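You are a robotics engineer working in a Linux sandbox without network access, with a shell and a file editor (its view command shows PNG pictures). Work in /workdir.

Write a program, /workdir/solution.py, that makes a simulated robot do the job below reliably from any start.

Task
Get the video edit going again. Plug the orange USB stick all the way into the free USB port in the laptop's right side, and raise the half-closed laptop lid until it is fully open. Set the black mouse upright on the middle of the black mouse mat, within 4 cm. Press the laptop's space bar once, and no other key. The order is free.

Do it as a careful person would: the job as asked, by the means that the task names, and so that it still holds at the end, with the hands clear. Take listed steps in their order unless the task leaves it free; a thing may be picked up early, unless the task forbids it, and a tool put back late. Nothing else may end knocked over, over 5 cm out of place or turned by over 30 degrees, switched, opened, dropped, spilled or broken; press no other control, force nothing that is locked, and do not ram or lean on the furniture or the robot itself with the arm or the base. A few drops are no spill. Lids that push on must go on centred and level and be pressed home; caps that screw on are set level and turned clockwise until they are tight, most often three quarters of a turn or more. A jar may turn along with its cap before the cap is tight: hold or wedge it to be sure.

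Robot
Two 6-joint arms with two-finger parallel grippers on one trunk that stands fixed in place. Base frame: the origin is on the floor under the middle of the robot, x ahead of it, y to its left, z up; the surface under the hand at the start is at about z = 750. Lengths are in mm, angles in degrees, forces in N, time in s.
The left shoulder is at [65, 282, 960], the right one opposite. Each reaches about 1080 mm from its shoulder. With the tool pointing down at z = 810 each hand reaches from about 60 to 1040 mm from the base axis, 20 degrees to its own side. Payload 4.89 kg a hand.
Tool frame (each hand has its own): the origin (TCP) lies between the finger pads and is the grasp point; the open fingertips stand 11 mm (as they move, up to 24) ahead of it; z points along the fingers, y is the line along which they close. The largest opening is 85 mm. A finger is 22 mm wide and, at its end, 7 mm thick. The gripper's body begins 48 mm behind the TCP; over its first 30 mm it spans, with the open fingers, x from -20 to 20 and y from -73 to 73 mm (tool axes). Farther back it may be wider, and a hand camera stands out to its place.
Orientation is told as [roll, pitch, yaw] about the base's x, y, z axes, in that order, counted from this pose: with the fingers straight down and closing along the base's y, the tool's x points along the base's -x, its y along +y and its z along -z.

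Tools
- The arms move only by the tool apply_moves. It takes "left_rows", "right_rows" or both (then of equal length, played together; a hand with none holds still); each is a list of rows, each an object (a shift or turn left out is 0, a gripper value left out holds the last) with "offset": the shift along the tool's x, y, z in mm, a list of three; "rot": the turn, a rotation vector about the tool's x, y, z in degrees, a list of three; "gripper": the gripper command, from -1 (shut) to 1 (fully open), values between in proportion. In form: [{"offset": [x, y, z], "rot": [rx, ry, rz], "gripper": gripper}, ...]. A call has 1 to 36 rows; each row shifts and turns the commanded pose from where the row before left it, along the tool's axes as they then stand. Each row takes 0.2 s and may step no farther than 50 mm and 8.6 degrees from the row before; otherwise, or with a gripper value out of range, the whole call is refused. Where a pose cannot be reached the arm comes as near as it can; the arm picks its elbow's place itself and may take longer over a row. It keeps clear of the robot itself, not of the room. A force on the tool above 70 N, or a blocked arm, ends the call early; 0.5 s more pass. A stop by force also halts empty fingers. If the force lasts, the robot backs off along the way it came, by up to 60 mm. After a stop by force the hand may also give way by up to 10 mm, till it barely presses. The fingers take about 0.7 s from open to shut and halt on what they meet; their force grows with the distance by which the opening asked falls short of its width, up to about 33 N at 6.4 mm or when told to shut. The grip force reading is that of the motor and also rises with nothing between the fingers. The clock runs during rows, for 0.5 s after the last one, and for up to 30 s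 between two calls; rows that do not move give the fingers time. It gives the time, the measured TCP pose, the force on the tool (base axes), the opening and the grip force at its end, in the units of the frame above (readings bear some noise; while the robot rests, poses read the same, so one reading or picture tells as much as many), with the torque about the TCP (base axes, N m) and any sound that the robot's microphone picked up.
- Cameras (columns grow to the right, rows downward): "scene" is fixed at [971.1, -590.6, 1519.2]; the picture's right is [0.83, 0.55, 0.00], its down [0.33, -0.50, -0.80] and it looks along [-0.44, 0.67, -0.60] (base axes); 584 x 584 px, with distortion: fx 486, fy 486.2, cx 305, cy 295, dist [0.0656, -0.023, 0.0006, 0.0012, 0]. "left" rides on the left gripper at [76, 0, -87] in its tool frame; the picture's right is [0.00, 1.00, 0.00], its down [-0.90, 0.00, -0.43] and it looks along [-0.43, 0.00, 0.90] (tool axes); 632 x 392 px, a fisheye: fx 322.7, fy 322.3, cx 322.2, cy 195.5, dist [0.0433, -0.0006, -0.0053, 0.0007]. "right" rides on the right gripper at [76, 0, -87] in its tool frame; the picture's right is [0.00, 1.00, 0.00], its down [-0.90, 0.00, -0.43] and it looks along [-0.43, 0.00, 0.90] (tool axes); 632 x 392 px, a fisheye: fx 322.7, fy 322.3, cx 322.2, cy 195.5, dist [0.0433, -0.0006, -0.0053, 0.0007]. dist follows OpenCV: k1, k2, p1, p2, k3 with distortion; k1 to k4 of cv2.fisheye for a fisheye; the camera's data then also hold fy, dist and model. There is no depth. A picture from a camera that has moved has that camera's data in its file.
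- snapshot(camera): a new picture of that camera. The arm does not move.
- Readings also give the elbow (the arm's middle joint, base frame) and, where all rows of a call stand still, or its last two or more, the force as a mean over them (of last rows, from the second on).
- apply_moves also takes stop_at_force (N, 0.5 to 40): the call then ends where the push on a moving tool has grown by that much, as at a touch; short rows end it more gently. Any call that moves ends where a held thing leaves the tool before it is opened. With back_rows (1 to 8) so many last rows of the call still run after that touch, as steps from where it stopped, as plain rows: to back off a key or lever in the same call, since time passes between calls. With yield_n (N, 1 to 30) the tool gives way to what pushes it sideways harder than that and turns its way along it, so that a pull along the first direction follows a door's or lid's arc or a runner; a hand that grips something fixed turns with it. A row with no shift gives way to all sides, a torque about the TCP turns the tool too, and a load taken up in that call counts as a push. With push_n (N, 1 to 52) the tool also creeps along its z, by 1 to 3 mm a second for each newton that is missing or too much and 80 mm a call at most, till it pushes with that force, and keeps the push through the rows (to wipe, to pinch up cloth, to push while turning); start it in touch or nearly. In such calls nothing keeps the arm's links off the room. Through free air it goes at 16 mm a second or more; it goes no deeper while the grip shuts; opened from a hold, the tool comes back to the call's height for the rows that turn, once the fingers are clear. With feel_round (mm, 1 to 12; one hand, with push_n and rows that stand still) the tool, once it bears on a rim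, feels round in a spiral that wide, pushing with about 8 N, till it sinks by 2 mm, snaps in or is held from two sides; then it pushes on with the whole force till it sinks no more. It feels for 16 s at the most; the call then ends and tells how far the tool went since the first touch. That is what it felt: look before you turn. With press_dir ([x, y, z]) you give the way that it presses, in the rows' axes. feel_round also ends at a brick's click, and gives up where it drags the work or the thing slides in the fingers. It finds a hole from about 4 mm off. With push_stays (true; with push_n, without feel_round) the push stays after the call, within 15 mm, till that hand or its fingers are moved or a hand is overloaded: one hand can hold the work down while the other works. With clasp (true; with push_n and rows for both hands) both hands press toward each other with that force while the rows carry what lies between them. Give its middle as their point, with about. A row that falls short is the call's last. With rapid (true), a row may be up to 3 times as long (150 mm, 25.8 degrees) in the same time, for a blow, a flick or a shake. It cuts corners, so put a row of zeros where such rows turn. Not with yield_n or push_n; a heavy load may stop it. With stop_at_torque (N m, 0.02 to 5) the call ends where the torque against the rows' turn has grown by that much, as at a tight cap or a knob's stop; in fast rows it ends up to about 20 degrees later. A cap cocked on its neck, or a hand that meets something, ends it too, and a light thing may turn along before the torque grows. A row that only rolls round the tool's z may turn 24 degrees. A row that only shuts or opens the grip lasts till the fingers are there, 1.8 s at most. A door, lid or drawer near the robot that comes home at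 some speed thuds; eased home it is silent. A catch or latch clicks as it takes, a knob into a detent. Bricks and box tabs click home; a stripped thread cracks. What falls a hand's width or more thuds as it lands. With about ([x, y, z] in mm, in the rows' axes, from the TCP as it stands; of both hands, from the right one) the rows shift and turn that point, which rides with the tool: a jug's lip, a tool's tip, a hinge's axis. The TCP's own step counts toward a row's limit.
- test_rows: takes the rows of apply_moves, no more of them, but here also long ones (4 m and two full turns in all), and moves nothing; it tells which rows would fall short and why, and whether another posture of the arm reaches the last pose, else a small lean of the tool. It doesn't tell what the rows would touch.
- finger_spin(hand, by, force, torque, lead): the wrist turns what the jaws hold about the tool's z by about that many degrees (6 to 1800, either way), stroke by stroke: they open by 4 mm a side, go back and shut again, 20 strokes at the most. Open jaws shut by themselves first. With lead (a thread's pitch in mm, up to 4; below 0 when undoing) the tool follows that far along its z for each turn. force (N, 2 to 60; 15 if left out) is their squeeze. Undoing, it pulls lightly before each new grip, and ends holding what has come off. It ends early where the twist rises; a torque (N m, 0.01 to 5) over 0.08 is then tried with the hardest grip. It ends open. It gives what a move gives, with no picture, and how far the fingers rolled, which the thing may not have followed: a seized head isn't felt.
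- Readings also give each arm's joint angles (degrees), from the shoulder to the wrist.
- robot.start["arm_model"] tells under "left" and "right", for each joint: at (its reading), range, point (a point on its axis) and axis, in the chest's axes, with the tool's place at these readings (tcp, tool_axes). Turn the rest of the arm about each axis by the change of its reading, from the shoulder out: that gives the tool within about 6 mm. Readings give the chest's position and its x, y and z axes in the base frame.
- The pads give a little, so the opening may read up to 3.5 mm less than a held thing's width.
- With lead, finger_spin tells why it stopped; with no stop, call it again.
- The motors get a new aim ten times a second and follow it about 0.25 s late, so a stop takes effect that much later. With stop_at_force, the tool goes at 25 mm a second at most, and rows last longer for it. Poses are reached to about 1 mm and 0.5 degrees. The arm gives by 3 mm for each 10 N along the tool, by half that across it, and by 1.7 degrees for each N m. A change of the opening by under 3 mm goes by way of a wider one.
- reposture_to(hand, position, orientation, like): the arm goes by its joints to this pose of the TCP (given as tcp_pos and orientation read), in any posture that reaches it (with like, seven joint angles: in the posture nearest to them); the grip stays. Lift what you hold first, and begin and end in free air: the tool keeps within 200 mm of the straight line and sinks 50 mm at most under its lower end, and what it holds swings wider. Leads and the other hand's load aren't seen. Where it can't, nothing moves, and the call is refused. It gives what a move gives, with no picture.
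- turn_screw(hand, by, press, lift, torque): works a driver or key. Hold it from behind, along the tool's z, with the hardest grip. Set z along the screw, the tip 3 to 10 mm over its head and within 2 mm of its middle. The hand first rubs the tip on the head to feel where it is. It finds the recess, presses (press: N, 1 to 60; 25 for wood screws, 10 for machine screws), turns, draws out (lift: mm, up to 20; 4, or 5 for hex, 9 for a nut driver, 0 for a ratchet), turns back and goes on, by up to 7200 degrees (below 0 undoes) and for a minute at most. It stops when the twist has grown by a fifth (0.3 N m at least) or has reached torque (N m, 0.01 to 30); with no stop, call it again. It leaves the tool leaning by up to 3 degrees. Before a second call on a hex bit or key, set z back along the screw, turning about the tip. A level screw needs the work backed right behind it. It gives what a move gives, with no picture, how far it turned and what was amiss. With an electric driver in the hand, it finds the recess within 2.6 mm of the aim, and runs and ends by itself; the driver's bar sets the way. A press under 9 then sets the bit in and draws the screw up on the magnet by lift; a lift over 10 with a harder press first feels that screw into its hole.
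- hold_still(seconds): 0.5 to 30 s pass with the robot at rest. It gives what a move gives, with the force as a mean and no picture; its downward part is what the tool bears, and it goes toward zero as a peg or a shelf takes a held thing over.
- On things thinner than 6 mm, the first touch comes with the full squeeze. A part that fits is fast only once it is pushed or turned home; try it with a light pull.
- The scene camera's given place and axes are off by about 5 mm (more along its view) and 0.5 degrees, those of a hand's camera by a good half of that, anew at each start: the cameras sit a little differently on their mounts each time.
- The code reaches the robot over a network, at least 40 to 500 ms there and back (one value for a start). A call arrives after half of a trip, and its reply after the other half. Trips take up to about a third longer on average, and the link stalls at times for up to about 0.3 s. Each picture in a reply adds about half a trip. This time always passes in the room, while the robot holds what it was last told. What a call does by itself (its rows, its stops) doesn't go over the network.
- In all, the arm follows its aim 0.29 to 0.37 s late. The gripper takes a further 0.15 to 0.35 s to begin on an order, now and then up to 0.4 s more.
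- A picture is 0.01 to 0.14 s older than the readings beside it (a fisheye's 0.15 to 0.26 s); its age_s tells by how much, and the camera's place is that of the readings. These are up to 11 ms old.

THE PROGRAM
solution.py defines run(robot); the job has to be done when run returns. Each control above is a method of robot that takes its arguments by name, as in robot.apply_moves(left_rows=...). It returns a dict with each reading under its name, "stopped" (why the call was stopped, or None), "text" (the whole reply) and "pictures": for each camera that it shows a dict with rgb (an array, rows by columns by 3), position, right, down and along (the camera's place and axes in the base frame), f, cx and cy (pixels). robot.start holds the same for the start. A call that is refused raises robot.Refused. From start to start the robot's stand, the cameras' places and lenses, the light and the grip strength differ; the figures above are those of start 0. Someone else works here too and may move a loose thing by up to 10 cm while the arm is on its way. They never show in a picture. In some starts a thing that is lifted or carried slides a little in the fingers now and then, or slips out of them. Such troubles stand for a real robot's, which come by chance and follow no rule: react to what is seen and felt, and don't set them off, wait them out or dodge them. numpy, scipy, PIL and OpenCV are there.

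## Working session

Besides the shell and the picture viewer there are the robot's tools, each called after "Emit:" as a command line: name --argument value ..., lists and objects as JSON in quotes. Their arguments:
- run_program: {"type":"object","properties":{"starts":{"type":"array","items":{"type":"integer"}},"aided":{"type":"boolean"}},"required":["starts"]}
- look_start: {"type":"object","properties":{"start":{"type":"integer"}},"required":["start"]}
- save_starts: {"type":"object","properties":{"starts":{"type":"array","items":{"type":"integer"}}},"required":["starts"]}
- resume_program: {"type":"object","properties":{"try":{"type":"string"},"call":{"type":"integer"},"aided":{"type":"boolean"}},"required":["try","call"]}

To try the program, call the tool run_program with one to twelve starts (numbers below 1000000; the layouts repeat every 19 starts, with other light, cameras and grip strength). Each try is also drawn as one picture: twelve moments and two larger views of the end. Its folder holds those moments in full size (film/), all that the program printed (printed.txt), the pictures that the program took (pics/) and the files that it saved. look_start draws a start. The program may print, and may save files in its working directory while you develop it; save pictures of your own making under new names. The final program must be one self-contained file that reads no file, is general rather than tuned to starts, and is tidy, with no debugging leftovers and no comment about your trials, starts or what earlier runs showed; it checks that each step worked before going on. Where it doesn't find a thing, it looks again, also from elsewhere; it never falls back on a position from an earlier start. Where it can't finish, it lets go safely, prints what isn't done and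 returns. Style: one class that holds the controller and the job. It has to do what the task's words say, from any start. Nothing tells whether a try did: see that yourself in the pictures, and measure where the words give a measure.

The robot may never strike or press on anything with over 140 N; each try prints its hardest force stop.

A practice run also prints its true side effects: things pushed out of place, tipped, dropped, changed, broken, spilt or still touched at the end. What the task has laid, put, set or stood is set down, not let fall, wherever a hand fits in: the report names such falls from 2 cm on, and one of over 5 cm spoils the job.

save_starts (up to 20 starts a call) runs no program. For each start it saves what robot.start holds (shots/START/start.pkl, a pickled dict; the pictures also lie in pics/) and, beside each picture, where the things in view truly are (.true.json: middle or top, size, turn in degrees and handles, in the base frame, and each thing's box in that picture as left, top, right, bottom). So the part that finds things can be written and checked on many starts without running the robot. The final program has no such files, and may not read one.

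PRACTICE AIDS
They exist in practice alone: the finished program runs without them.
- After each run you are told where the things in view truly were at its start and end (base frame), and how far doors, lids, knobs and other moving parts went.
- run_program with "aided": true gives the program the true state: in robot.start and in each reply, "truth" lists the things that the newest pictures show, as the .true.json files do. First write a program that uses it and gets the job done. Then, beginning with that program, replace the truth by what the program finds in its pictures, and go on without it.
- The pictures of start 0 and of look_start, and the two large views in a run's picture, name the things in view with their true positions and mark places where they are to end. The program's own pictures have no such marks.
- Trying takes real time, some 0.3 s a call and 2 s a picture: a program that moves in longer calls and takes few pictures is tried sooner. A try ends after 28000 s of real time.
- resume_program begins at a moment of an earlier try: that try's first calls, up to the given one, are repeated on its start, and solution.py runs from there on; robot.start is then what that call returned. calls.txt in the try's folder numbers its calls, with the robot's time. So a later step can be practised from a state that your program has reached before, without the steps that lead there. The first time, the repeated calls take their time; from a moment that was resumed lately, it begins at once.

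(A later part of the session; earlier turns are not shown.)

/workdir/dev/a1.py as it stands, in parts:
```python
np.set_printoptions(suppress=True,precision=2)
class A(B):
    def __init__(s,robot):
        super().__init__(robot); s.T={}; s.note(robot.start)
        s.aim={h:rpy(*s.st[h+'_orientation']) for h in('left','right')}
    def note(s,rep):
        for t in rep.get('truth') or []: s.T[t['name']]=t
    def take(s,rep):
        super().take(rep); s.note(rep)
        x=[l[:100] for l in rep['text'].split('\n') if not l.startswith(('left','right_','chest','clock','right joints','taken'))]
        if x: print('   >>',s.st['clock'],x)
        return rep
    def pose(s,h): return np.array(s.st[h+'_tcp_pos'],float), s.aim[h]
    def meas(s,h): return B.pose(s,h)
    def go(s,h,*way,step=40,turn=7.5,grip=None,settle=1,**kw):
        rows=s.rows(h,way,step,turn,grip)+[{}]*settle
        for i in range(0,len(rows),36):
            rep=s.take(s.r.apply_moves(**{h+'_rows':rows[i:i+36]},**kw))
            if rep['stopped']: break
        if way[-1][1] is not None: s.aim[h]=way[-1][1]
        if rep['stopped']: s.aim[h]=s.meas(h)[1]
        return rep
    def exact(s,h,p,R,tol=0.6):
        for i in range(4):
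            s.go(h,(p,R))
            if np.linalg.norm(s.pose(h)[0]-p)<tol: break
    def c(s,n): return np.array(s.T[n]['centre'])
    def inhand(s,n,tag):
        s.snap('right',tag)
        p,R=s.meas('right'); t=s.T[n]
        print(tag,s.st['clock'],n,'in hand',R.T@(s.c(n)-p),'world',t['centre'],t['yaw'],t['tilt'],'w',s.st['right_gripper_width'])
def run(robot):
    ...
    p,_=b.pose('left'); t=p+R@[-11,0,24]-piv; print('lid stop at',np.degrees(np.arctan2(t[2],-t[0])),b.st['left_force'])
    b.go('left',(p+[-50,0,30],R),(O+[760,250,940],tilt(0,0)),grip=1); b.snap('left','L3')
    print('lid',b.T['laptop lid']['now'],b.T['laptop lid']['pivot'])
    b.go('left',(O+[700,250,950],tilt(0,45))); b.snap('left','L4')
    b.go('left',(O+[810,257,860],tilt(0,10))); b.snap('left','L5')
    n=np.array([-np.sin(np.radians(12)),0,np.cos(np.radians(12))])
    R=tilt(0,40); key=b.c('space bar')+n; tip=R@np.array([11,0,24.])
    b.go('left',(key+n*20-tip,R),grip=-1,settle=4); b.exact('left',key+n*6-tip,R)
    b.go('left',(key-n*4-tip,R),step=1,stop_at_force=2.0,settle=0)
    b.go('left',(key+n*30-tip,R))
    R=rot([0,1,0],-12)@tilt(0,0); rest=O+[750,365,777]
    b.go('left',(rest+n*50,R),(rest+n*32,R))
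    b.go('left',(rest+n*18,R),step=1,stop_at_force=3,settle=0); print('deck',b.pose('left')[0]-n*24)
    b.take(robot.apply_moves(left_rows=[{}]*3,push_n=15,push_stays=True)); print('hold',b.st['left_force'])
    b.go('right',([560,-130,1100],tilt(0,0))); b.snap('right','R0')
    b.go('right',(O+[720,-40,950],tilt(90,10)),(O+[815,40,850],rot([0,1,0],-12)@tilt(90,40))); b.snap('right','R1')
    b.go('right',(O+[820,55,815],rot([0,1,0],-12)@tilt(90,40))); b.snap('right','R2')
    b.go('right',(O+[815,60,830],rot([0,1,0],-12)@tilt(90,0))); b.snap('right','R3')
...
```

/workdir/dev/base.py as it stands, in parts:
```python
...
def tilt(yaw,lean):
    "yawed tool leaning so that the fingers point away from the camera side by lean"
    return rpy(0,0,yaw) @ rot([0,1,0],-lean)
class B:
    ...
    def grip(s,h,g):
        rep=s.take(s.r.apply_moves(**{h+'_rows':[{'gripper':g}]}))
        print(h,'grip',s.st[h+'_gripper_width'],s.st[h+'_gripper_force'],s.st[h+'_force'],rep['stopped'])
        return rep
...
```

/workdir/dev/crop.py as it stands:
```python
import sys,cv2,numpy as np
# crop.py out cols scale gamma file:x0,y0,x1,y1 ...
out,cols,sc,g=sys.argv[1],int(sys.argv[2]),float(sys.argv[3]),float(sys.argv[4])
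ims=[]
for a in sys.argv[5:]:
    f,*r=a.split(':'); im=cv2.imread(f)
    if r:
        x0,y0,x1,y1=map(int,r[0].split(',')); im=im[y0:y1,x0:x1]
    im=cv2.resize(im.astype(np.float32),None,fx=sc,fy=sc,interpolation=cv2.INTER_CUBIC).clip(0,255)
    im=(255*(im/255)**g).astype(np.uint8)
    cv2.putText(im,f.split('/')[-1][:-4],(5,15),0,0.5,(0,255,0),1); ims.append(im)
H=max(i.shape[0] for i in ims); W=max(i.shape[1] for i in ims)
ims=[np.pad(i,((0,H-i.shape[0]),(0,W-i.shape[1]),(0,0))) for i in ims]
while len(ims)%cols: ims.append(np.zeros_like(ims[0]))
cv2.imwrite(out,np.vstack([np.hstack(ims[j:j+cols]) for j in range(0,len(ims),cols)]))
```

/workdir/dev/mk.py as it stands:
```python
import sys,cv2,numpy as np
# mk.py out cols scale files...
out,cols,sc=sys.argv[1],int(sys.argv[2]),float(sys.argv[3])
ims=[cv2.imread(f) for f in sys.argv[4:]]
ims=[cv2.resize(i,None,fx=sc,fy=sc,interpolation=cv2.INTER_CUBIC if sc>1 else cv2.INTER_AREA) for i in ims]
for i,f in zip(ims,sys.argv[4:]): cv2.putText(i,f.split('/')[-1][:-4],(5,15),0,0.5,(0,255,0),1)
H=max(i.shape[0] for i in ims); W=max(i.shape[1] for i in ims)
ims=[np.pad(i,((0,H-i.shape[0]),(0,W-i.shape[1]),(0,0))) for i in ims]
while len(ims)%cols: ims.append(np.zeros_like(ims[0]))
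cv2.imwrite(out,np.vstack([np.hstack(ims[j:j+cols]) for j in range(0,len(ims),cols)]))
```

```bash
cd /workdir
python3 - <<'E'
s=open('dev/a1.py').read()
s=s.replace("""    b.go('left',(key-n*4-tip,R),step=1,stop_at_force=2.0,settle=0)
""","""    b.take(robot.apply_moves(left_rows=[{'offset':list(-R.T@n*3.4)}]*3+[{'offset':list(R.T@n*20)}],stop_at_force=4,back_rows=1))
""")
s=s.replace("class A(B):","_log=open('log.txt','w',buffering=1)\n_print=print\ndef print(*a): _print(*a,file=_log)\nclass A(B):")
s=s.replace("print(h,'grip'","print(h,'grip'")
open('dev/a1.py','w').write(s)
E
cat dev/base.py dev/a1.py > solution.py
```

```text
(no output)
```

Emit:
run_program --starts '[4,5,6,7,8,9,10,11,12,13]' --aided true

```text
start 4: the program ran to its end; ended at 111 s after 73 calls; force stops 0; side effects: none; picture: runs/010_start4/film.png
truly, at the start (base frame, mm): usb stick middle [537.0, -100.0, 754.0], turned 90.0 degrees; laptop lid middle [777.0, 200.0, 850.0], turned to 30.0 degrees (shut 0.0, open 108.0); computer mouse middle [435.0, -250.0, 761.0], turned -90.0 degrees; mouse mat top [701.0, -149.0, 753.0], turned -99.0 degrees
truly, at the end (base frame, mm): usb stick middle [784.0, 1.0, 755.0], turned -7.0 degrees; laptop lid middle [942.0, 200.0, 893.0], turned to 135.0 degrees (shut 0.0, open 108.0); computer mouse middle [704.0, -148.0, 764.0], turned -90.0 degrees; mouse mat top [701.0, -149.0, 753.0], turned -98.0 degrees; space bar middle [759.0, 207.0, 788.0], slid to -0.0 (shut 0.0, open 1.0); mouse battery cover middle [680.0, -148.0, 778.0], turned -90.0 degrees; main mouse button middle [734.0, -134.0, 778.0], slid to -0.0 (shut 0.0, open 1.0); scroll wheel middle [736.0, -148.0, 778.0], turned to -0.0 degrees (shut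 0.0, open 360.0); menu mouse button middle [734.0, -163.0, 777.0], slid to -0.0 (shut 0.0, open 1.0); mouse mat middle [701.0, -149.0, 751.0], turned -98.0 degrees; right arrow key middle [754.0, 70.0, 787.0], slid to -0.0 (shut 0.0, open 1.0); potted succulent middle [892.0, -64.0, 803.0], turned -90.0 degrees; end key middle [763.0, 70.0, 789.0], slid to -0.0 (shut 0.0, open 1.0); down arrow key middle [754.0, 88.0, 787.0], slid to -0.0 (shut 0.0, open 1.0); laptop power button middle [858.0, 39.0, 810.0], slid to -0.0 (shut 0.0, open 1.0); up arrow key middle [763.0, 88.0, 789.0], slid to -0.0 (shut 0.0, open 1.0)
truly, parts that move: laptop lid turns from 0 (shut) to 108 (open) degrees: 30 at the start, 30 to 135 on the way, 135 at the end; touchpad slides from 0 (shut) to 1 (open) mm: -0 at the start, -0 to -0 on the way, -0 at the end; space bar slides from 0 (shut) to 1 (open) mm: -0 at the start, -0 to -0 on the way, -0 at the end; control key slides from 0 (shut) to 1 (open) mm: -0 at the start, -0 to -0 on the way, -0 at the end; second alt key slides from 0 (shut) to 1 (open) mm: -0 at the start, -0 to -0 on the way, -0 at the end; alt key slides from 0 (shut) to 1 (open) mm: -0 at the start, -0 to -0 on the way, -0 at the end; second control key slides from 0 (shut) to 1 (open) mm: -0 at the start, -0 to -0 on the way, -0 at the end; letter n key slides from 0 (shut) to 1 (open) mm: -0 at the start, -0 to -0 on the way, -0 at the end

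start 5: the program ran to its end; ended at 121 s after 74 calls; force stops 0; side effects: none; picture: runs/010_start5/film.png
truly, at the start (base frame, mm): usb stick middle [537.0, -50.0, 754.0], turned 90.0 degrees; laptop lid middle [777.0, 250.0, 850.0], turned to 30.0 degrees (shut 0.0, open 108.0); computer mouse middle [435.0, -200.0, 761.0], turned -90.0 degrees; mouse mat top [701.0, -99.0, 753.0], turned -99.0 degrees
truly, at the end (base frame, mm): usb stick middle [783.0, 57.0, 789.0], turned 1.0 degrees; laptop lid middle [944.0, 255.0, 893.0], turned to 135.0 degrees (shut 0.0, open 108.0); computer mouse middle [704.0, -97.0, 764.0], turned -90.0 degrees; mouse mat top [701.0, -99.0, 753.0], turned -99.0 degrees; space bar middle [762.0, 259.0, 788.0], slid to -0.0 (shut 0.0, open 1.0); mouse battery cover middle [680.0, -97.0, 778.0], turned -90.0 degrees; main mouse button middle [734.0, -84.0, 778.0], slid to -0.0 (shut 0.0, open 1.0); scroll wheel middle [736.0, -97.0, 778.0], turned to -0.0 degrees (shut 0.0, open 360.0); menu mouse button middle [734.0, -112.0, 777.0], slid to -0.0 (shut 0.0, open 1.0); mouse mat middle [701.0, -99.0, 751.0], turned -99.0 degrees; potted succulent middle [892.0, -14.0, 803.0], turned -90.0 degrees; right arrow key middle [759.0, 122.0, 787.0], slid to -0.0 (shut 0.0, open 1.0); end key middle [768.0, 122.0, 789.0], slid to -0.0 (shut 0.0, open 1.0); touchpad middle [703.0, 251.0, 776.0], slid to -0.0 (shut 0.0, open 1.0); down arrow key middle [759.0, 140.0, 787.0], slid to -0.0 (shut 0.0, open 1.0); monitor screen middle [863.0, -331.0, 970.0], turned to -0.1 degrees (shut 0.0, open 20.0)
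truly, parts that move: laptop lid turns from 0 (shut) to 108 (open) degrees: 30 at the start, 30 to 135 on the way, 135 at the end; touchpad slides from 0 (shut) to 1 (open) mm: -0 at the start, -0 to -0 on the way, -0 at the end; control key slides from 0 (shut) to 1 (open) mm: -0 at the start, -0 to -0 on the way, -0 at the end; space bar slides from 0 (shut) to 1 (open) mm: -0 at the start, -0 to 1.3 on the way, -0 at the end; second alt key slides from 0 (shut) to 1 (open) mm: -0 at the start, -0 to -0 on the way, -0 at the end; alt key slides from 0 (shut) to 1 (open) mm: -0 at the start, -0 to -0 on the way, -0 at the end; second control key slides from 0 (shut) to 1 (open) mm: -0 at the start, -0 to -0 on the way, -0 at the end; letter n key slides from 0 (shut) to 1 (open) mm: -0 at the start, -0 to -0 on the way, -0 at the end

start 6: the program ran to its end; ended at 124 s after 84 calls; force stops 0; side effects: none; picture: runs/010_start6/film.png
truly, at the start (base frame, mm): usb stick middle [587.0, -50.0, 754.0], turned 90.0 degrees; laptop lid middle [827.0, 250.0, 850.0], turned to 30.0 degrees (shut 0.0, open 108.0); computer mouse middle [485.0, -200.0, 761.0], turned -90.0 degrees; mouse mat top [751.0, -99.0, 753.0], turned -99.0 degrees; mouse battery cover middle [461.0, -200.0, 775.0], turned -90.0 degrees; main mouse button middle [515.0, -186.0, 775.0], slid to -0.0 (shut 0.0, open 1.0); scroll wheel middle [517.0, -200.0, 775.0], turned to -0.0 degrees (shut 0.0, open 360.0); menu mouse button middle [515.0, -215.0, 774.0], slid to -0.0 (shut 0.0, open 1.0)
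truly, at the end (base frame, mm): usb stick middle [827.0, 55.0, 788.0], turned 0.0 degrees; laptop lid middle [992.0, 250.0, 893.0], turned to 135.0 degrees (shut 0.0, open 108.0); computer mouse middle [751.0, -98.0, 764.0], turned -90.0 degrees; mouse mat top [751.0, -99.0, 753.0], turned -98.0 degrees; space bar middle [809.0, 258.0, 788.0], slid to -0.0 (shut 0.0, open 1.0); mouse battery cover middle [727.0, -98.0, 778.0], turned -90.0 degrees; main mouse button middle [781.0, -84.0, 778.0], slid to -0.0 (shut 0.0, open 1.0); scroll wheel middle [783.0, -98.0, 778.0], turned to -0.0 degrees (shut 0.0, open 360.0); menu mouse button middle [781.0, -113.0, 777.0], slid to -0.0 (shut 0.0, open 1.0); mouse mat middle [751.0, -99.0, 751.0], turned -98.0 degrees; right arrow key middle [805.0, 120.0, 787.0], slid to -0.0 (shut 0.0, open 1.0); potted succulent middle [942.0, -14.0, 803.0], turned -90.0 degrees; end key middle [813.0, 120.0, 789.0], slid to -0.0 (shut 0.0, open 1.0); down arrow key middle [805.0, 139.0, 787.0], slid to -0.0 (shut 0.0, open 1.0); laptop power button middle [908.0, 90.0, 810.0], slid to -0.0 (shut 0.0, open 1.0); up arrow key middle [813.0, 139.0, 789.0], slid to -0.0 (shut 0.0, open 1.0)
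truly, parts that move: laptop lid turns from 0 (shut) to 108 (open) degrees: 30 at the start, 30 to 135 on the way, 135 at the end; main mouse button slides from 0 (shut) to 1 (open) mm: -0 at the start, -0 to -0 on the way, -0 at the end; scroll wheel turns from 0 (shut) to 360 (open) degrees: -0 at the start, -0 to -0 on the way, -0 at the end; menu mouse button slides from 0 (shut) to 1 (open) mm: -0 at the start, -0 to -0 on the way, -0 at the end; touchpad slides from 0 (shut) to 1 (open) mm: -0 at the start, -0 to -0 on the way, -0 at the end; end key slides from 0 (shut) to 1 (open) mm: -0 at the start, -0 to -0 on the way, -0 at the end; second shift key slides from 0 (shut) to 1 (open) mm: -0 at the start, -0 to -0 on the way, -0 at the end; space bar slides from 0 (shut) to 1 (open) mm: -0 at the start, -0 to 1.3 on the way, -0 at the end

start 7: the program ran to its end; ended at 114 s after 69 calls; force stops 0; side effects: none; picture: runs/010_start7/film.png
truly, at the start (base frame, mm): usb stick middle [537.0, -100.0, 754.0], turned 90.0 degrees; laptop lid middle [777.0, 200.0, 850.0], turned to 30.0 degrees (shut 0.0, open 108.0); computer mouse middle [435.0, -250.0, 761.0], turned -90.0 degrees; mouse mat top [701.0, -149.0, 753.0], turned -99.0 degrees
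truly, at the end (base frame, mm): usb stick middle [781.0, 6.0, 788.0], turned 0.0 degrees; laptop lid middle [943.0, 203.0, 893.0], turned to 135.0 degrees (shut 0.0, open 108.0); computer mouse middle [700.0, -148.0, 764.0], turned -90.0 degrees; mouse mat top [701.0, -149.0, 753.0], turned -98.0 degrees; space bar middle [761.0, 208.0, 788.0], slid to -0.0 (shut 0.0, open 1.0); mouse battery cover middle [676.0, -148.0, 778.0], turned -90.0 degrees; main mouse button middle [730.0, -134.0, 778.0], slid to -0.0 (shut 0.0, open 1.0); scroll wheel middle [732.0, -148.0, 778.0], turned to -0.0 degrees (shut 0.0, open 360.0); menu mouse button middle [730.0, -163.0, 777.0], slid to -0.0 (shut 0.0, open 1.0); mouse mat middle [701.0, -149.0, 751.0], turned -98.0 degrees; potted succulent middle [892.0, -64.0, 803.0], turned -90.0 degrees; right arrow key middle [757.0, 71.0, 787.0], slid to -0.0 (shut 0.0, open 1.0); end key middle [766.0, 71.0, 789.0], slid to -0.0 (shut 0.0, open 1.0); down arrow key middle [757.0, 90.0, 787.0], slid to -0.0 (shut 0.0, open 1.0); up arrow key middle [766.0, 90.0, 789.0], slid to -0.0 (shut 0.0, open 1.0); laptop power button middle [861.0, 41.0, 810.0], slid to -0.0 (shut 0.0, open 1.0)
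truly, parts that move: laptop lid turns from 0 (shut) to 108 (open) degrees: 30 at the start, 30 to 135 on the way, 135 at the end; touchpad slides from 0 (shut) to 1 (open) mm: -0 at the start, -0 to -0 on the way, -0 at the end; space bar slides from 0 (shut) to 1 (open) mm: -0 at the start, -0 to -0 on the way, -0 at the end; control key slides from 0 (shut) to 1 (open) mm: -0 at the start, -0 to -0 on the way, -0 at the end; second alt key slides from 0 (shut) to 1 (open) mm: -0 at the start, -0 to -0 on the way, -0 at the end; alt key slides from 0 (shut) to 1 (open) mm: -0 at the start, -0 to -0 on the way, -0 at the end; second control key slides from 0 (shut) to 1 (open) mm: -0 at the start, -0 to -0 on the way, -0 at the end; letter n key slides from 0 (shut) to 1 (open) mm: -0 at the start, -0 to -0 on the way, -0 at the end

start 8: the program ran to its end; ended at 119 s after 75 calls; force stops 0; side effects: none; picture: runs/010_start8/film.png
truly, at the start (base frame, mm): usb stick middle [537.0, -50.0, 754.0], turned 90.0 degrees; laptop lid middle [777.0, 250.0, 850.0], turned to 30.0 degrees (shut 0.0, open 108.0); computer mouse middle [435.0, -200.0, 761.0], turned -90.0 degrees; mouse mat top [701.0, -99.0, 753.0], turned -99.0 degrees
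truly, at the end (base frame, mm): usb stick middle [779.0, 55.0, 790.0], turned 0.0 degrees; laptop lid middle [943.0, 252.0, 893.0], turned to 135.0 degrees (shut 0.0, open 108.0); computer mouse middle [701.0, -98.0, 764.0], turned -90.0 degrees; mouse mat top [701.0, -99.0, 753.0], turned -99.0 degrees; space bar middle [760.0, 258.0, 788.0], slid to -0.0 (shut 0.0, open 1.0); mouse battery cover middle [677.0, -98.0, 778.0], turned -90.0 degrees; main mouse button middle [730.0, -85.0, 778.0], slid to -0.0 (shut 0.0, open 1.0); scroll wheel middle [733.0, -98.0, 778.0], turned to -0.0 degrees (shut 0.0, open 360.0); menu mouse button middle [730.0, -114.0, 777.0], slid to -0.0 (shut 0.0, open 1.0); mouse mat middle [701.0, -99.0, 751.0], turned -99.0 degrees; right arrow key middle [757.0, 120.0, 787.0], slid to -0.0 (shut 0.0, open 1.0); potted succulent middle [892.0, -15.0, 803.0], turned -90.0 degrees; end key middle [765.0, 121.0, 789.0], slid to -0.0 (shut 0.0, open 1.0); touchpad middle [701.0, 250.0, 776.0], slid to -0.0 (shut 0.0, open 1.0); down arrow key middle [757.0, 139.0, 787.0], slid to -0.0 (shut 0.0, open 1.0); up arrow key middle [765.0, 139.0, 789.0], slid to -0.0 (shut 0.0, open 1.0)
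truly, parts that move: laptop lid turns from 0 (shut) to 108 (open) degrees: 30 at the start, 30 to 135 on the way, 135 at the end; touchpad slides from 0 (shut) to 1 (open) mm: -0 at the start, -0 to -0 on the way, -0 at the end; space bar slides from 0 (shut) to 1 (open) mm: -0 at the start, -0 to 1.2 on the way, -0 at the end; second alt key slides from 0 (shut) to 1 (open) mm: -0 at the start, -0 to -0 on the way, -0 at the end; second control key slides from 0 (shut) to 1 (open) mm: -0 at the start, -0 to -0 on the way, -0 at the end; left arrow key slides from 0 (shut) to 1 (open) mm: -0 at the start, -0 to -0 on the way, -0 at the end; down arrow key slides from 0 (shut) to 1 (open) mm: -0 at the start, -0 to -0 on the way, -0 at the end; right arrow key slides from 0 (shut) to 1 (open) mm: -0 at the start, -0 to -0 on the way, -0 at the end

start 9: the program ran to its end; ended at 117 s after 70 calls; force stops 0; side effects: none; picture: runs/010_start9/film.png
truly, at the start (base frame, mm): usb stick middle [587.0, -50.0, 754.0], turned 90.0 degrees; laptop lid middle [827.0, 250.0, 850.0], turned to 30.0 degrees (shut 0.0, open 108.0); computer mouse middle [485.0, -200.0, 761.0], turned -90.0 degrees; mouse mat top [751.0, -99.0, 753.0], turned -99.0 degrees; mouse battery cover middle [461.0, -200.0, 775.0], turned -90.0 degrees
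truly, at the end (base frame, mm): usb stick middle [825.0, 56.0, 787.0], turned 0.0 degrees; laptop lid middle [992.0, 250.0, 893.0], turned to 135.0 degrees (shut 0.0, open 108.0); computer mouse middle [749.0, -99.0, 764.0], turned -90.0 degrees; mouse mat top [751.0, -99.0, 753.0], turned -99.0 degrees; space bar middle [809.0, 258.0, 788.0], slid to -0.0 (shut 0.0, open 1.0); mouse battery cover middle [725.0, -99.0, 778.0], turned -90.0 degrees; main mouse button middle [779.0, -85.0, 778.0], slid to -0.0 (shut 0.0, open 1.0); scroll wheel middle [781.0, -99.0, 778.0], turned to -0.0 degrees (shut 0.0, open 360.0); menu mouse button middle [779.0, -114.0, 777.0], slid to -0.0 (shut 0.0, open 1.0); mouse mat middle [751.0, -99.0, 751.0], turned -99.0 degrees; right arrow key middle [804.0, 121.0, 787.0], slid to -0.0 (shut 0.0, open 1.0); potted succulent middle [942.0, -15.0, 803.0], turned -90.0 degrees; end key middle [812.0, 121.0, 789.0], slid to -0.0 (shut 0.0, open 1.0); laptop power button middle [907.0, 90.0, 809.0], slid to -0.0 (shut 0.0, open 1.0); down arrow key middle [804.0, 140.0, 787.0], slid to -0.0 (shut 0.0, open 1.0); up arrow key middle [812.0, 140.0, 789.0], slid to -0.0 (shut 0.0, open 1.0)
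truly, parts that move: laptop lid turns from 0 (shut) to 108 (open) degrees: 30 at the start, 30 to 135 on the way, 135 at the end; touchpad slides from 0 (shut) to 1 (open) mm: -0 at the start, -0 to -0 on the way, -0 at the end; right arrow key slides from 0 (shut) to 1 (open) mm: -0 at the start, -0 to -0 on the way, -0 at the end; end key slides from 0 (shut) to 1 (open) mm: -0 at the start, -0 to -0 on the way, -0 at the end; second shift key slides from 0 (shut) to 1 (open) mm: -0 at the start, -0 to -0 on the way, -0 at the end; space bar slides from 0 (shut) to 1 (open) mm: -0 at the start, -0 to 1.1 on the way, -0 at the end; second alt key slides from 0 (shut) to 1 (open) mm: -0 at the start, -0 to -0 on the way, -0 at the end; second control key slides from 0 (shut) to 1 (open) mm: -0 at the start, -0 to -0 on the way, -0 at the end

start 10: the program ran to its end; ended at 115 s after 68 calls; force stops 0; side effects: none; picture: runs/010_start10/film.png
truly, at the start (base frame, mm): usb stick middle [537.0, -100.0, 754.0], turned 90.0 degrees; laptop lid middle [777.0, 200.0, 850.0], turned to 30.0 degrees (shut 0.0, open 108.0); computer mouse middle [435.0, -250.0, 761.0], turned -90.0 degrees; mouse mat top [701.0, -149.0, 753.0], turned -99.0 degrees; main mouse button middle [465.0, -236.0, 775.0], slid to -0.0 (shut 0.0, open 1.0); scroll wheel middle [467.0, -250.0, 775.0], turned to -0.0 degrees (shut 0.0, open 360.0); menu mouse button middle [465.0, -265.0, 774.0], slid to -0.0 (shut 0.0, open 1.0); mouse battery cover middle [411.0, -250.0, 775.0], turned -90.0 degrees; flask lid middle [550.0, -520.0, 922.0], turned -90.0 degrees; monitor screen middle [863.0, -381.0, 970.0], turned to -0.1 degrees (shut 0.0, open 20.0)
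truly, at the end (base frame, mm): usb stick middle [778.0, 6.0, 788.0], turned 0.0 degrees; laptop lid middle [943.0, 202.0, 893.0], turned to 135.0 degrees (shut 0.0, open 108.0); computer mouse middle [700.0, -149.0, 764.0], turned -90.0 degrees; mouse mat top [701.0, -149.0, 753.0], turned -98.0 degrees; space bar middle [760.0, 209.0, 788.0], slid to -0.0 (shut 0.0, open 1.0); mouse battery cover middle [676.0, -149.0, 778.0], turned -90.0 degrees; main mouse button middle [730.0, -135.0, 778.0], slid to -0.0 (shut 0.0, open 1.0); scroll wheel middle [732.0, -149.0, 778.0], turned to -0.0 degrees (shut 0.0, open 360.0); menu mouse button middle [730.0, -164.0, 777.0], slid to -0.0 (shut 0.0, open 1.0); mouse mat middle [701.0, -149.0, 751.0], turned -98.0 degrees; potted succulent middle [892.0, -64.0, 803.0], turned -90.0 degrees; right arrow key middle [756.0, 71.0, 787.0], slid to -0.0 (shut 0.0, open 1.0); end key middle [765.0, 71.0, 789.0], slid to -0.0 (shut 0.0, open 1.0); down arrow key middle [756.0, 90.0, 787.0], slid to -0.0 (shut 0.0, open 1.0); laptop power button middle [860.0, 41.0, 809.0], slid to -0.0 (shut 0.0, open 1.0); up arrow key middle [765.0, 90.0, 789.0], slid to -0.0 (shut 0.0, open 1.0)
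truly, parts that move: laptop lid turns from 0 (shut) to 108 (open) degrees: 30 at the start, 30 to 135 on the way, 135 at the end; main mouse button slides from 0 (shut) to 1 (open) mm: -0 at the start, -0 to -0 on the way, -0 at the end; scroll wheel turns from 0 (shut) to 360 (open) degrees: -0 at the start, -0 to -0 on the way, -0 at the end; menu mouse button slides from 0 (shut) to 1 (open) mm: -0 at the start, -0 to -0 on the way, -0 at the end; monitor screen turns from 0 (shut) to 20 (open) degrees: -0.1 at the start, -0.1 to -0.1 on the way, -0.1 at the end; touchpad slides from 0 (shut) to 1 (open) mm: -0 at the start, -0 to -0 on the way, -0 at the end; space bar slides from 0 (shut) to 1 (open) mm: -0 at the start, -0 to 1.1 on the way, -0 at the end; second alt key slides from 0 (shut) to 1 (open) mm: -0 at the start, -0 to -0 on the way, -0 at the end

start 11: the program ran to its end; ended at 132 s after 71 calls; force stops 0; side effects: none; picture: runs/010_start11/film.png
truly, at the start (base frame, mm): usb stick middle [537.0, -50.0, 754.0], turned 90.0 degrees; laptop lid middle [777.0, 250.0, 850.0], turned to 30.0 degrees (shut 0.0, open 108.0); computer mouse middle [435.0, -200.0, 761.0], turned -90.0 degrees; mouse mat top [701.0, -99.0, 753.0], turned -99.0 degrees; flask lid middle [550.0, -470.0, 922.0], turned -90.0 degrees; mouse battery cover middle [411.0, -200.0, 775.0], turned -90.0 degrees; main mouse button middle [465.0, -186.0, 775.0], slid to -0.0 (shut 0.0, open 1.0)
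truly, at the end (base frame, mm): usb stick middle [776.0, 55.0, 788.0], turned 0.0 degrees; laptop lid middle [942.0, 250.0, 893.0], turned to 135.0 degrees (shut 0.0, open 108.0); computer mouse middle [701.0, -98.0, 764.0], turned -90.0 degrees; mouse mat top [701.0, -99.0, 753.0], turned -98.0 degrees; space bar middle [759.0, 257.0, 788.0], slid to -0.0 (shut 0.0, open 1.0); mouse battery cover middle [677.0, -98.0, 778.0], turned -90.0 degrees; main mouse button middle [731.0, -84.0, 778.0], slid to -0.0 (shut 0.0, open 1.0); scroll wheel middle [733.0, -98.0, 778.0], turned to -0.0 degrees (shut 0.0, open 360.0); menu mouse button middle [731.0, -113.0, 777.0], slid to -0.0 (shut 0.0, open 1.0); mouse mat middle [701.0, -99.0, 751.0], turned -98.0 degrees; right arrow key middle [754.0, 120.0, 787.0], slid to -0.0 (shut 0.0, open 1.0); end key middle [763.0, 120.0, 789.0], slid to -0.0 (shut 0.0, open 1.0); potted succulent middle [892.0, -14.0, 803.0], turned -90.0 degrees; touchpad middle [700.0, 250.0, 776.0], slid to -0.0 (shut 0.0, open 1.0); down arrow key middle [754.0, 139.0, 787.0], slid to -0.0 (shut 0.0, open 1.0); laptop power button middle [857.0, 89.0, 810.0], slid to -0.0 (shut 0.0, open 1.0)
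truly, parts that move: laptop lid turns from 0 (shut) to 108 (open) degrees: 30 at the start, 30 to 135 on the way, 135 at the end; main mouse button slides from 0 (shut) to 1 (open) mm: -0 at the start, -0 to -0 on the way, -0 at the end; touchpad slides from 0 (shut) to 1 (open) mm: -0 at the start, -0 to -0 on the way, -0 at the end; space bar slides from 0 (shut) to 1 (open) mm: -0 at the start, -0 to -0 on the way, -0 at the end; second alt key slides from 0 (shut) to 1 (open) mm: -0 at the start, -0 to -0 on the way, -0 at the end; alt key slides from 0 (shut) to 1 (open) mm: -0 at the start, -0 to -0 on the way, -0 at the end; second control key slides from 0 (shut) to 1 (open) mm: -0 at the start, -0 to -0 on the way, -0 at the end; letter n key slides from 0 (shut) to 1 (open) mm: -0 at the start, -0 to -0 on the way, -0 at the end

start 12: the program ran to its end; ended at 120 s after 68 calls; force stops 0; side effects: none; picture: runs/010_start12/film.png
truly, at the start (base frame, mm): usb stick middle [587.0, -50.0, 754.0], turned 90.0 degrees; laptop lid middle [827.0, 250.0, 850.0], turned to 30.0 degrees (shut 0.0, open 108.0); computer mouse middle [485.0, -200.0, 761.0], turned -90.0 degrees; mouse mat top [751.0, -99.0, 753.0], turned -99.0 degrees
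truly, at the end (base frame, mm): usb stick middle [829.0, 56.0, 788.0], turned 0.0 degrees; laptop lid middle [992.0, 251.0, 893.0], turned to 135.0 degrees (shut 0.0, open 108.0); computer mouse middle [752.0, -99.0, 764.0], turned -90.0 degrees; mouse mat top [751.0, -99.0, 753.0], turned -99.0 degrees; space bar middle [810.0, 258.0, 788.0], slid to -0.0 (shut 0.0, open 1.0); mouse battery cover middle [728.0, -100.0, 778.0], turned -90.0 degrees; main mouse button middle [782.0, -86.0, 778.0], slid to -0.0 (shut 0.0, open 1.0); scroll wheel middle [784.0, -99.0, 778.0], turned to -0.0 degrees (shut 0.0, open 360.0); menu mouse button middle [782.0, -114.0, 777.0], slid to -0.0 (shut 0.0, open 1.0); mouse mat middle [751.0, -99.0, 751.0], turned -99.0 degrees; potted succulent middle [942.0, -14.0, 803.0], turned -90.0 degrees; right arrow key middle [806.0, 121.0, 787.0], slid to -0.0 (shut 0.0, open 1.0); end key middle [814.0, 121.0, 789.0], slid to -0.0 (shut 0.0, open 1.0); down arrow key middle [806.0, 139.0, 787.0], slid to -0.0 (shut 0.0, open 1.0); laptop power button middle [909.0, 90.0, 810.0], slid to -0.0 (shut 0.0, open 1.0); up arrow key middle [814.0, 139.0, 789.0], slid to -0.0 (shut 0.0, open 1.0)
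truly, parts that move: laptop lid turns from 0 (shut) to 108 (open) degrees: 30 at the start, 30 to 135 on the way, 135 at the end; touchpad slides from 0 (shut) to 1 (open) mm: -0 at the start, -0 to -0 on the way, -0 at the end; space bar slides from 0 (shut) to 1 (open) mm: -0 at the start, -0 to -0 on the way, -0 at the end; second alt key slides from 0 (shut) to 1 (open) mm: -0 at the start, -0 to -0 on the way, -0 at the end; second control key slides from 0 (shut) to 1 (open) mm: -0 at the start, -0 to -0 on the way, -0 at the end; alt key slides from 0 (shut) to 1 (open) mm: -0 at the start, -0 to -0 on the way, -0 at the end; menu key slides from 0 (shut) to 1 (open) mm: -0 at the start, -0 to -0 on the way, -0 at the end; second shift key slides from 0 (shut) to 1 (open) mm: -0 at the start, -0 to -0 on the way, -0 at the end

start 13: the program ran to its end; ended at 136 s after 75 calls; force stops 0; side effects: none; picture: runs/010_start13/film.png
truly, at the start (base frame, mm): usb stick middle [537.0, -100.0, 754.0], turned 90.0 degrees; laptop lid middle [777.0, 200.0, 850.0], turned to 30.0 degrees (shut 0.0, open 108.0); computer mouse middle [435.0, -250.0, 761.0], turned -90.0 degrees; mouse mat top [701.0, -149.0, 753.0], turned -99.0 degrees
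truly, at the end (base frame, mm): usb stick middle [778.0, 5.0, 787.0], turned 0.0 degrees; laptop lid middle [942.0, 200.0, 893.0], turned to 135.0 degrees (shut 0.0, open 108.0); computer mouse middle [700.0, -147.0, 764.0], turned -90.0 degrees; mouse mat top [701.0, -149.0, 753.0], turned -98.0 degrees; space bar middle [759.0, 208.0, 788.0], slid to -0.0 (shut 0.0, open 1.0); mouse battery cover middle [676.0, -147.0, 778.0], turned -90.0 degrees; main mouse button middle [730.0, -133.0, 778.0], slid to -0.0 (shut 0.0, open 1.0); scroll wheel middle [732.0, -147.0, 778.0], turned to -0.0 degrees (shut 0.0, open 360.0); menu mouse button middle [730.0, -162.0, 777.0], slid to -0.0 (shut 0.0, open 1.0); mouse mat middle [701.0, -149.0, 751.0], turned -98.0 degrees; right arrow key middle [755.0, 70.0, 787.0], slid to -0.0 (shut 0.0, open 1.0); potted succulent middle [892.0, -64.0, 803.0], turned -90.0 degrees; end key middle [763.0, 70.0, 789.0], slid to -0.0 (shut 0.0, open 1.0); down arrow key middle [755.0, 89.0, 787.0], slid to -0.0 (shut 0.0, open 1.0); laptop power button middle [858.0, 40.0, 809.0], slid to -0.0 (shut 0.0, open 1.0); up arrow key middle [763.0, 89.0, 789.0], slid to -0.0 (shut 0.0, open 1.0)
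truly, parts that move: laptop lid turns from 0 (shut) to 108 (open) degrees: 30 at the start, 30 to 135 on the way, 135 at the end; touchpad slides from 0 (shut) to 1 (open) mm: -0 at the start, -0 to -0 on the way, -0 at the end; space bar slides from 0 (shut) to 1 (open) mm: -0 at the start, -0 to -0 on the way, -0 at the end; control key slides from 0 (shut) to 1 (open) mm: -0 at the start, -0 to -0 on the way, -0 at the end; second alt key slides from 0 (shut) to 1 (open) mm: -0 at the start, -0 to -0 on the way, -0 at the end; alt key slides from 0 (shut) to 1 (open) mm: -0 at the start, -0 to -0 on the way, -0 at the end; second control key slides from 0 (shut) to 1 (open) mm: -0 at the start, -0 to -0 on the way, -0 at the end; letter n key slides from 0 (shut) to 1 (open) mm: -0 at the start, -0 to -0 on the way, -0 at the end
```

```bash
cd /workdir/runs; for i in 4 5 6 7 8 9 10 11 12 13; do echo "== $i"; python3 - <<E
import re
L=open('010_start$i/log.txt').read().split('\n')
for l in L:
    l=re.sub(r"'stopped in row (\d+) \(\w+ hand\): the force[^']*'",'fstop',l)
    l=re.sub(r", 'stopped in row 3 \(right hand\): it sank[^']*'",' sank',l)
    if 'heard' in l or 'left the' in l or 'first touch' in l or re.match(r'(tip-port|pushed|lid stop)',l): print('  ',l.replace('the right tool went since the first touch','went')[:110].strip())
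    elif 'in hand' in l and (l[0] in 'GJKOP' or $i==4): print('  ',re.sub(r' world \[.*\]','',l).replace('usb stick in hand','').replace('computer mouse in hand',''))
E
done 2>&1 | awk '/^==/{printf "\n%s",$0;next}{gsub(/ +/," ");printf " |%s",$0}' | cut -c1-900
```

```text
== 4 | lid stop at 124.43169534327032 [-0.4, 0.8, 0.8] | >> 32.4 ['heard: click, click, click'] | G0 62.8 [-7.9 -0.16 22.4 ] 90.0 90 w 17.0 | H0 64.1 [-7.8 0.38 21.9 ] 90.0 90 w 17.0 | I0 68.1 [-8.22 -0.09 24.88] 0.0 88 w 17.0 | J0 72.6 [-8.22 0.1 24.33] 0.0 88 w 17.0 | tip-port [-1.3 -0.94 -0.23] [1.0, -0.9, -0.7] | >> 79.4 ['went: [3.0, 3.0, -1.1]', 'stopped in row 3 (right hand): the held thing left the tool; the comman | pushed [ 1.75 17.17 -0.99] [0.9, 0.1, -0.4] [-12.0, 0.1, 90.1] | K0 82.9 [ 5.13 0.83 53.4 ] -7.0 85 w 0.2 | O0 102.0 [-7.47 -0.26 12.86] -90.0 0 w 65.0 | P0 104.8 [-7.85 0.11 13.07] -90.0 0 w 65.0
== 5 | lid stop at 124.46294114486922 [-0.1, 0.2, -0.4] | >> 33.5 ['heard: click', fstop] | G0 62.6 [-6.1 0.08 21.6 ] 90.0 90 w 16.5 | J0 72.0 [-6.16 -0.34 23.9 ] 0.0 88 w 16.5 | tip-port [ 0.09 1.01 -0.73] [-0.2, -1.2, 0.2] | >> 92.1 ['went: [3.9, 6.9, 5.0]'] | >> 95.6 ['heard: snap', fstop] | pushed [ 6.28 12.73 3.36] [2.7, -0.5, -2.2] [-11.0, 2.2, 89.4] | K0 95.6 [-5.37 -0.12 24.28] 0.0 86 w 17.3 | O0 112.3 [-8.65 0.64 13.08] -90.0 0 w 64.8 | P0 115.1 [-9.15 0.39 13.58] -90.0 0 w 64.8
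== 6 | lid stop at 124.47796253209506 [-0.8, 0.0, -0.4] | >> 34.3 ['heard: click, click', fstop] | G0 62.5 [ 8.23 -68.31 21.86] 81.0 90 w 0.0 | G1 73.8 [-5.68 -0.43 21.49] 80.0 90 w 17.5 | J1 82.3 [-5.96 0.52 21.79] 0.0 90 w 17.0 | tip-port [1.18 1.4 0.18] [1.6, -0.5, -1.2] | >> 95.8 ['went: [-1.8, 8.7, 0.4]', 'heard: snap' sank] | pushed [ 0.92 10.82 -0.1 ] [0.7, -3.0, 0.1] [-14.0, 2.2, 89.3] | K1 98.6 [-5.18 0.02 21.76] 0.0 88 w 17.0 | O0 115.2 [-4.6 0.58 12.4 ] -90.0 1 w 66.1 | P0 118.0 [-4.2 0.11 11.7 ] -90.0 1 w 66.1
== 7 | lid stop at 124.4473816305067 [-0.5, -0.2, 0.0] | >> 32.5 ['heard: click'] | G0 60.7 [-7.31 -0.05 21.26] 90.0 90 w 16.8 | J0 70.9 [-7.27 -0.33 20.4 ] 0.0 90 w 16.8 | tip-port [ 0.9 -0.58 -0.34] [0.7, -1.6, -0.9] | >> 84.7 ['went: [3.9, 7.7, 0.1]' sank] | >> 88.0 ['heard: snap', fstop] | pushed [ 4.5 9.96 -0.64] [0.9, -0.8, 0.9] [-9.7, 1.5, 90.3] | K0 88.0 [-7.02 -0.12 20.84] 1.0 89 w 16.8 | O0 105.2 [-4.5 0.26 12.8 ] -90.0 0 w 65.2 | P0 108.0 [-4.7 0.03 13.3 ] -90.0 0 w 65.2
== 8 | lid stop at 124.36146623288191 [-0.3, -0.2, -0.1] | >> 31.8 ['heard: click', fstop] | G0 60.5 [-20.72 -84.19 22.03] 84.0 90 w 0.0 | G1 70.5 [-7.07 -0.19 21.96] 83.0 90 w 17.3 | J1 78.5 [-7.22 0.1 23.71] 0.0 88 w 16.7 | tip-port [-0.54 -0.42 -0.13] [-0.5, -1.1, 0.2] | >> 90.2 ['went: [1.4, 6.2, 6.1]' sank] | >> 93.8 ['heard: snap', fstop] | pushed [2.81 9.84 4.91] [-0.5, -1.3, 0.9] [-12.3, 2.1, 89.1] | K1 93.8 [-6.27 0.45 24.66] 0.0 83 w 16.9 | O0 109.9 [-4.44 -0.15 12.78] -90.0 0 w 65.0 | P0 112.8 [-4.35 0.33 12.79] -90.0 0 w 65.0
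== 9 | lid stop at 124.42482496153485 [-0.2, -0.2, 0.9] | >> 32.6 ['heard: click', fstop] | G0 62.4 [-6.6 0.2 21.4] 90.0 90 w 17.4 | J0 72.6 [-6.12 -0.16 20.79] 0.0 90 w 17.4 | tip-port [0.83 0.3 0.25] [-0.7, -0.8, 1.1] | >> 87.6 ['went: [-2.7, 6.2, -0.4]' sank] | >> 91.1 ['heard: snap', fstop] | pushed [-0.37 12.93 -0.75] [2.4, 1.9, -1.2] [-10.2, 0.5, 88.8] | K0 91.1 [-4.06 0.35 21.24] -1.0 91 w 17.4 | O0 107.2 [-3.72 -0.46 12.79] -90.0 0 w 64.8 | P0 110.3 [-3.6 0.42 12.3 ] -90.0 1 w 64.8
== 10 | lid stop at 124.39151311157305 [-0.8, -0.6, 0.2] | >> 32.8 ['heard: click', fstop] | G0 61.8 [-7.84 -0.46 21.99] 90.0 90 w 16.8 | J0 69.8 [-7.21 -0.02 21.59] 0.0 90 w 16.8 | tip-port [ 0.99 -0.86 0.73] [0.0, -1.4, 1.2] | >> 84.2 ['went: [0.8, 7.6, 1.3]' sank] | >> 87.7 ['heard: snap', fstop] | pushed [ 2.34 10.19 0.15] [1.1, -0.6, -4.8] [-12.5, 3.7, 89.9] | K0 87.7 [-6.78 -0.3 21.69] 1.0 87 w 16.7 | O0 105.6 [-4.74 -0.21 12.88] -90.0 0 w 64.9 | P0 108.5 [-5.02 -0.26 13.19] -90.0 0 w 64.9
== 11 | lid stop at 124.22337264989842 [1.4, -0.1, -0.4] | >> 39.8 ['heard: click, click'] | G0 71.9 [-7.97 -0.06 21.07] 90.0 90 w 16.8 | J0 84.4 [-7.34 0.23 20.79] 0.0 90 w 16.8 | tip-port [-0.4 -0.51 -0.83] [0.9, 0.8, 1.1] | >> 96.7 ['went: [0.0, 7.8, 1.2]' sank] | >> 100.2 ['heard: snap', fstop] | pushed [ 0.42 8.36 -0.7 ] [0.9, 0.2, -0.7] [-11.5, 3.1, 89.1] | K0 100.2 [-7.61 0.37 21.37] 0.0 88 w 16.8 | O0 120.6 [-4.86 0.19 13.32] -90.0 0 w 65.2 | P0 124.1 [-5.16 0.18 13.52] -90.0 0 w 65.2
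== 12 | lid stop at 124.25666398900607 [-0.6, 0.3, 0.6] | >> 35.0 ['heard: click, click'] | G0 64.8 [-8.25 0.14 21.94] 90.0 90 w 17.3 | J0 75.5 [-8.73 0.38 21.73] 0.0 91 w 17.3 | tip-port [0.45 1.48 0.38] [1.5, 0.4, -0.7] | >> 89.0 ['went: [1.0, 6.1, 0.7]' sank] | >> 92.0 ['heard: snap', fstop] | pushed [2.55 8.83 0.04] [0.8, -1.8, 0.7] [-13.0, 2.7, 89.3] | K0 92.0 [-8.18 -0.26 22.06] 0.0 88 w 17.2 | O0 110.1 [-6.6 0.35 13.2 ] -90.0 0 w 64.8 | P0 113.2 [-6.4 -0.19 13.3 ] -90.0 0 w 64.8
== 13 | lid stop at 124.48060359018878 [-0.3, 0.3, 0.5] | >> 39.5 ['heard: click, click, click'] | G0 73.8 [-6.62 -0.37 22.16] 90.0 90 w 17.1 | J0 85.5 [-6.08 -0.17 21.84] 0.0 90 w 16.8 | tip-port [-1.68 0.38 0.39] [1.0, -0.6, -1.2] | >> 100.5 ['went: [2.7, 7.5, -2.2]' sank] | >> 103.9 ['heard: snap', fstop] | pushed [ 1.88 10.49 -2.22] [1.1, -1.5, -1.3] [-12.1, 2.3, 89.4] | K0 103.9 [-5.46 -0.22 20.7 ] 0.0 92 w 16.7 | O0 125.0 [-3.97 -0.24 13.08] -90.0 0 w 65.3 | P0 128.3 [-4.27 0.33 13.28] -90.0 0 w 65.3
```

```bash
cd /workdir
sed -n '/^def run/q;p' dev/a1.py > dev/alib.py
grep -n "" runs/010_start10/calls.txt | sed -n '10,22p' | tr '\n' ' '; echo; grep -n "" runs/010_start10/calls.txt | sed -n '40,54p' | tr '\n' ' '
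cat > dev/k1.py <<'E'
def run(robot):
    b=A(robot)
    n=np.array([-np.sin(np.radians(12)),0,np.cos(np.radians(12))])
    key=np.array([758.7,207,789.0])
    for lean in (40,):
      R=tilt(0,lean); tip=R@np.array([11,0,24.]); d=R.T@n
      def mv(x): return {'offset':list(d*x)}
      S={'pos50':lambda:robot.apply_moves(left_rows=[mv(-10),{},mv(20)]),
       'pos50_nohold':lambda:robot.apply_moves(left_rows=[mv(-11),mv(20)]),
       'pos25':lambda:robot.apply_moves(left_rows=[mv(-5),mv(-5),{},mv(20)]),
       'f25':lambda:robot.apply_moves(left_rows=[mv(-4)]*3+[mv(20)],stop_at_force=3,back_rows=1),
       'f10':lambda:robot.apply_moves(left_rows=[mv(-2)]*6+[mv(20)],stop_at_force=4,back_rows=1),
       'f10_stay':lambda:robot.apply_moves(left_rows=[mv(-2)]*6,stop_at_force=4),
       'down_only':lambda:robot.apply_moves(left_rows=[mv(-10)]),
       'f3':lambda:robot.apply_moves(left_rows=[mv(-0.6)]*20+[mv(20)],stop_at_force=3,back_rows=1)}
      for name,f in S.items():
        out=[]
        for i in range(10):
            b.go('left',(key+n*20-tip,R),grip=-1,settle=2); b.exact('left',key+n*6-tip,R)
            r=b.take(f()); c=r['text'].count('click'); F=np.dot(r['left_force'],n)
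            r=b.go('left',(key+n*20-tip,R))
            out.append('%d/%d(%.0f)'%(c,r['text'].count('click'),F))
        _print(lean,name,' '.join(out))
E
cat dev/base.py dev/alib.py dev/k1.py > solution.py
```

```text
10:10 22.8 s apply_moves 11:11 22.9 s snapshot 12:12 25.3 s apply_moves 13:13 25.5 s snapshot 14:14 27.5 s apply_moves 15:15 27.6 s snapshot 16:16 30.1 s apply_moves 17:17 31.2 s apply_moves 18:18 32.8 s apply_moves 19:19 33.9 s apply_moves 20:20 35.9 s apply_moves 21:21 38.5 s apply_moves 22:22 39.9 s apply_moves 
40:40 63.2 s apply_moves 41:41 63.3 s snapshot 42:42 67.3 s apply_moves 43:43 67.4 s snapshot 44:44 68.7 s apply_moves 45:45 69.8 s apply_moves 46:46 69.9 s snapshot 47:47 72.3 s apply_moves 48:48 84.2 s apply_moves 49:49 87.7 s apply_moves 50:50 87.8 s snapshot 51:51 89.9 s apply_moves 52:52 91.2 s apply_moves 53:53 91.4 s snapshot 54:54 94.0 s apply_moves 
```

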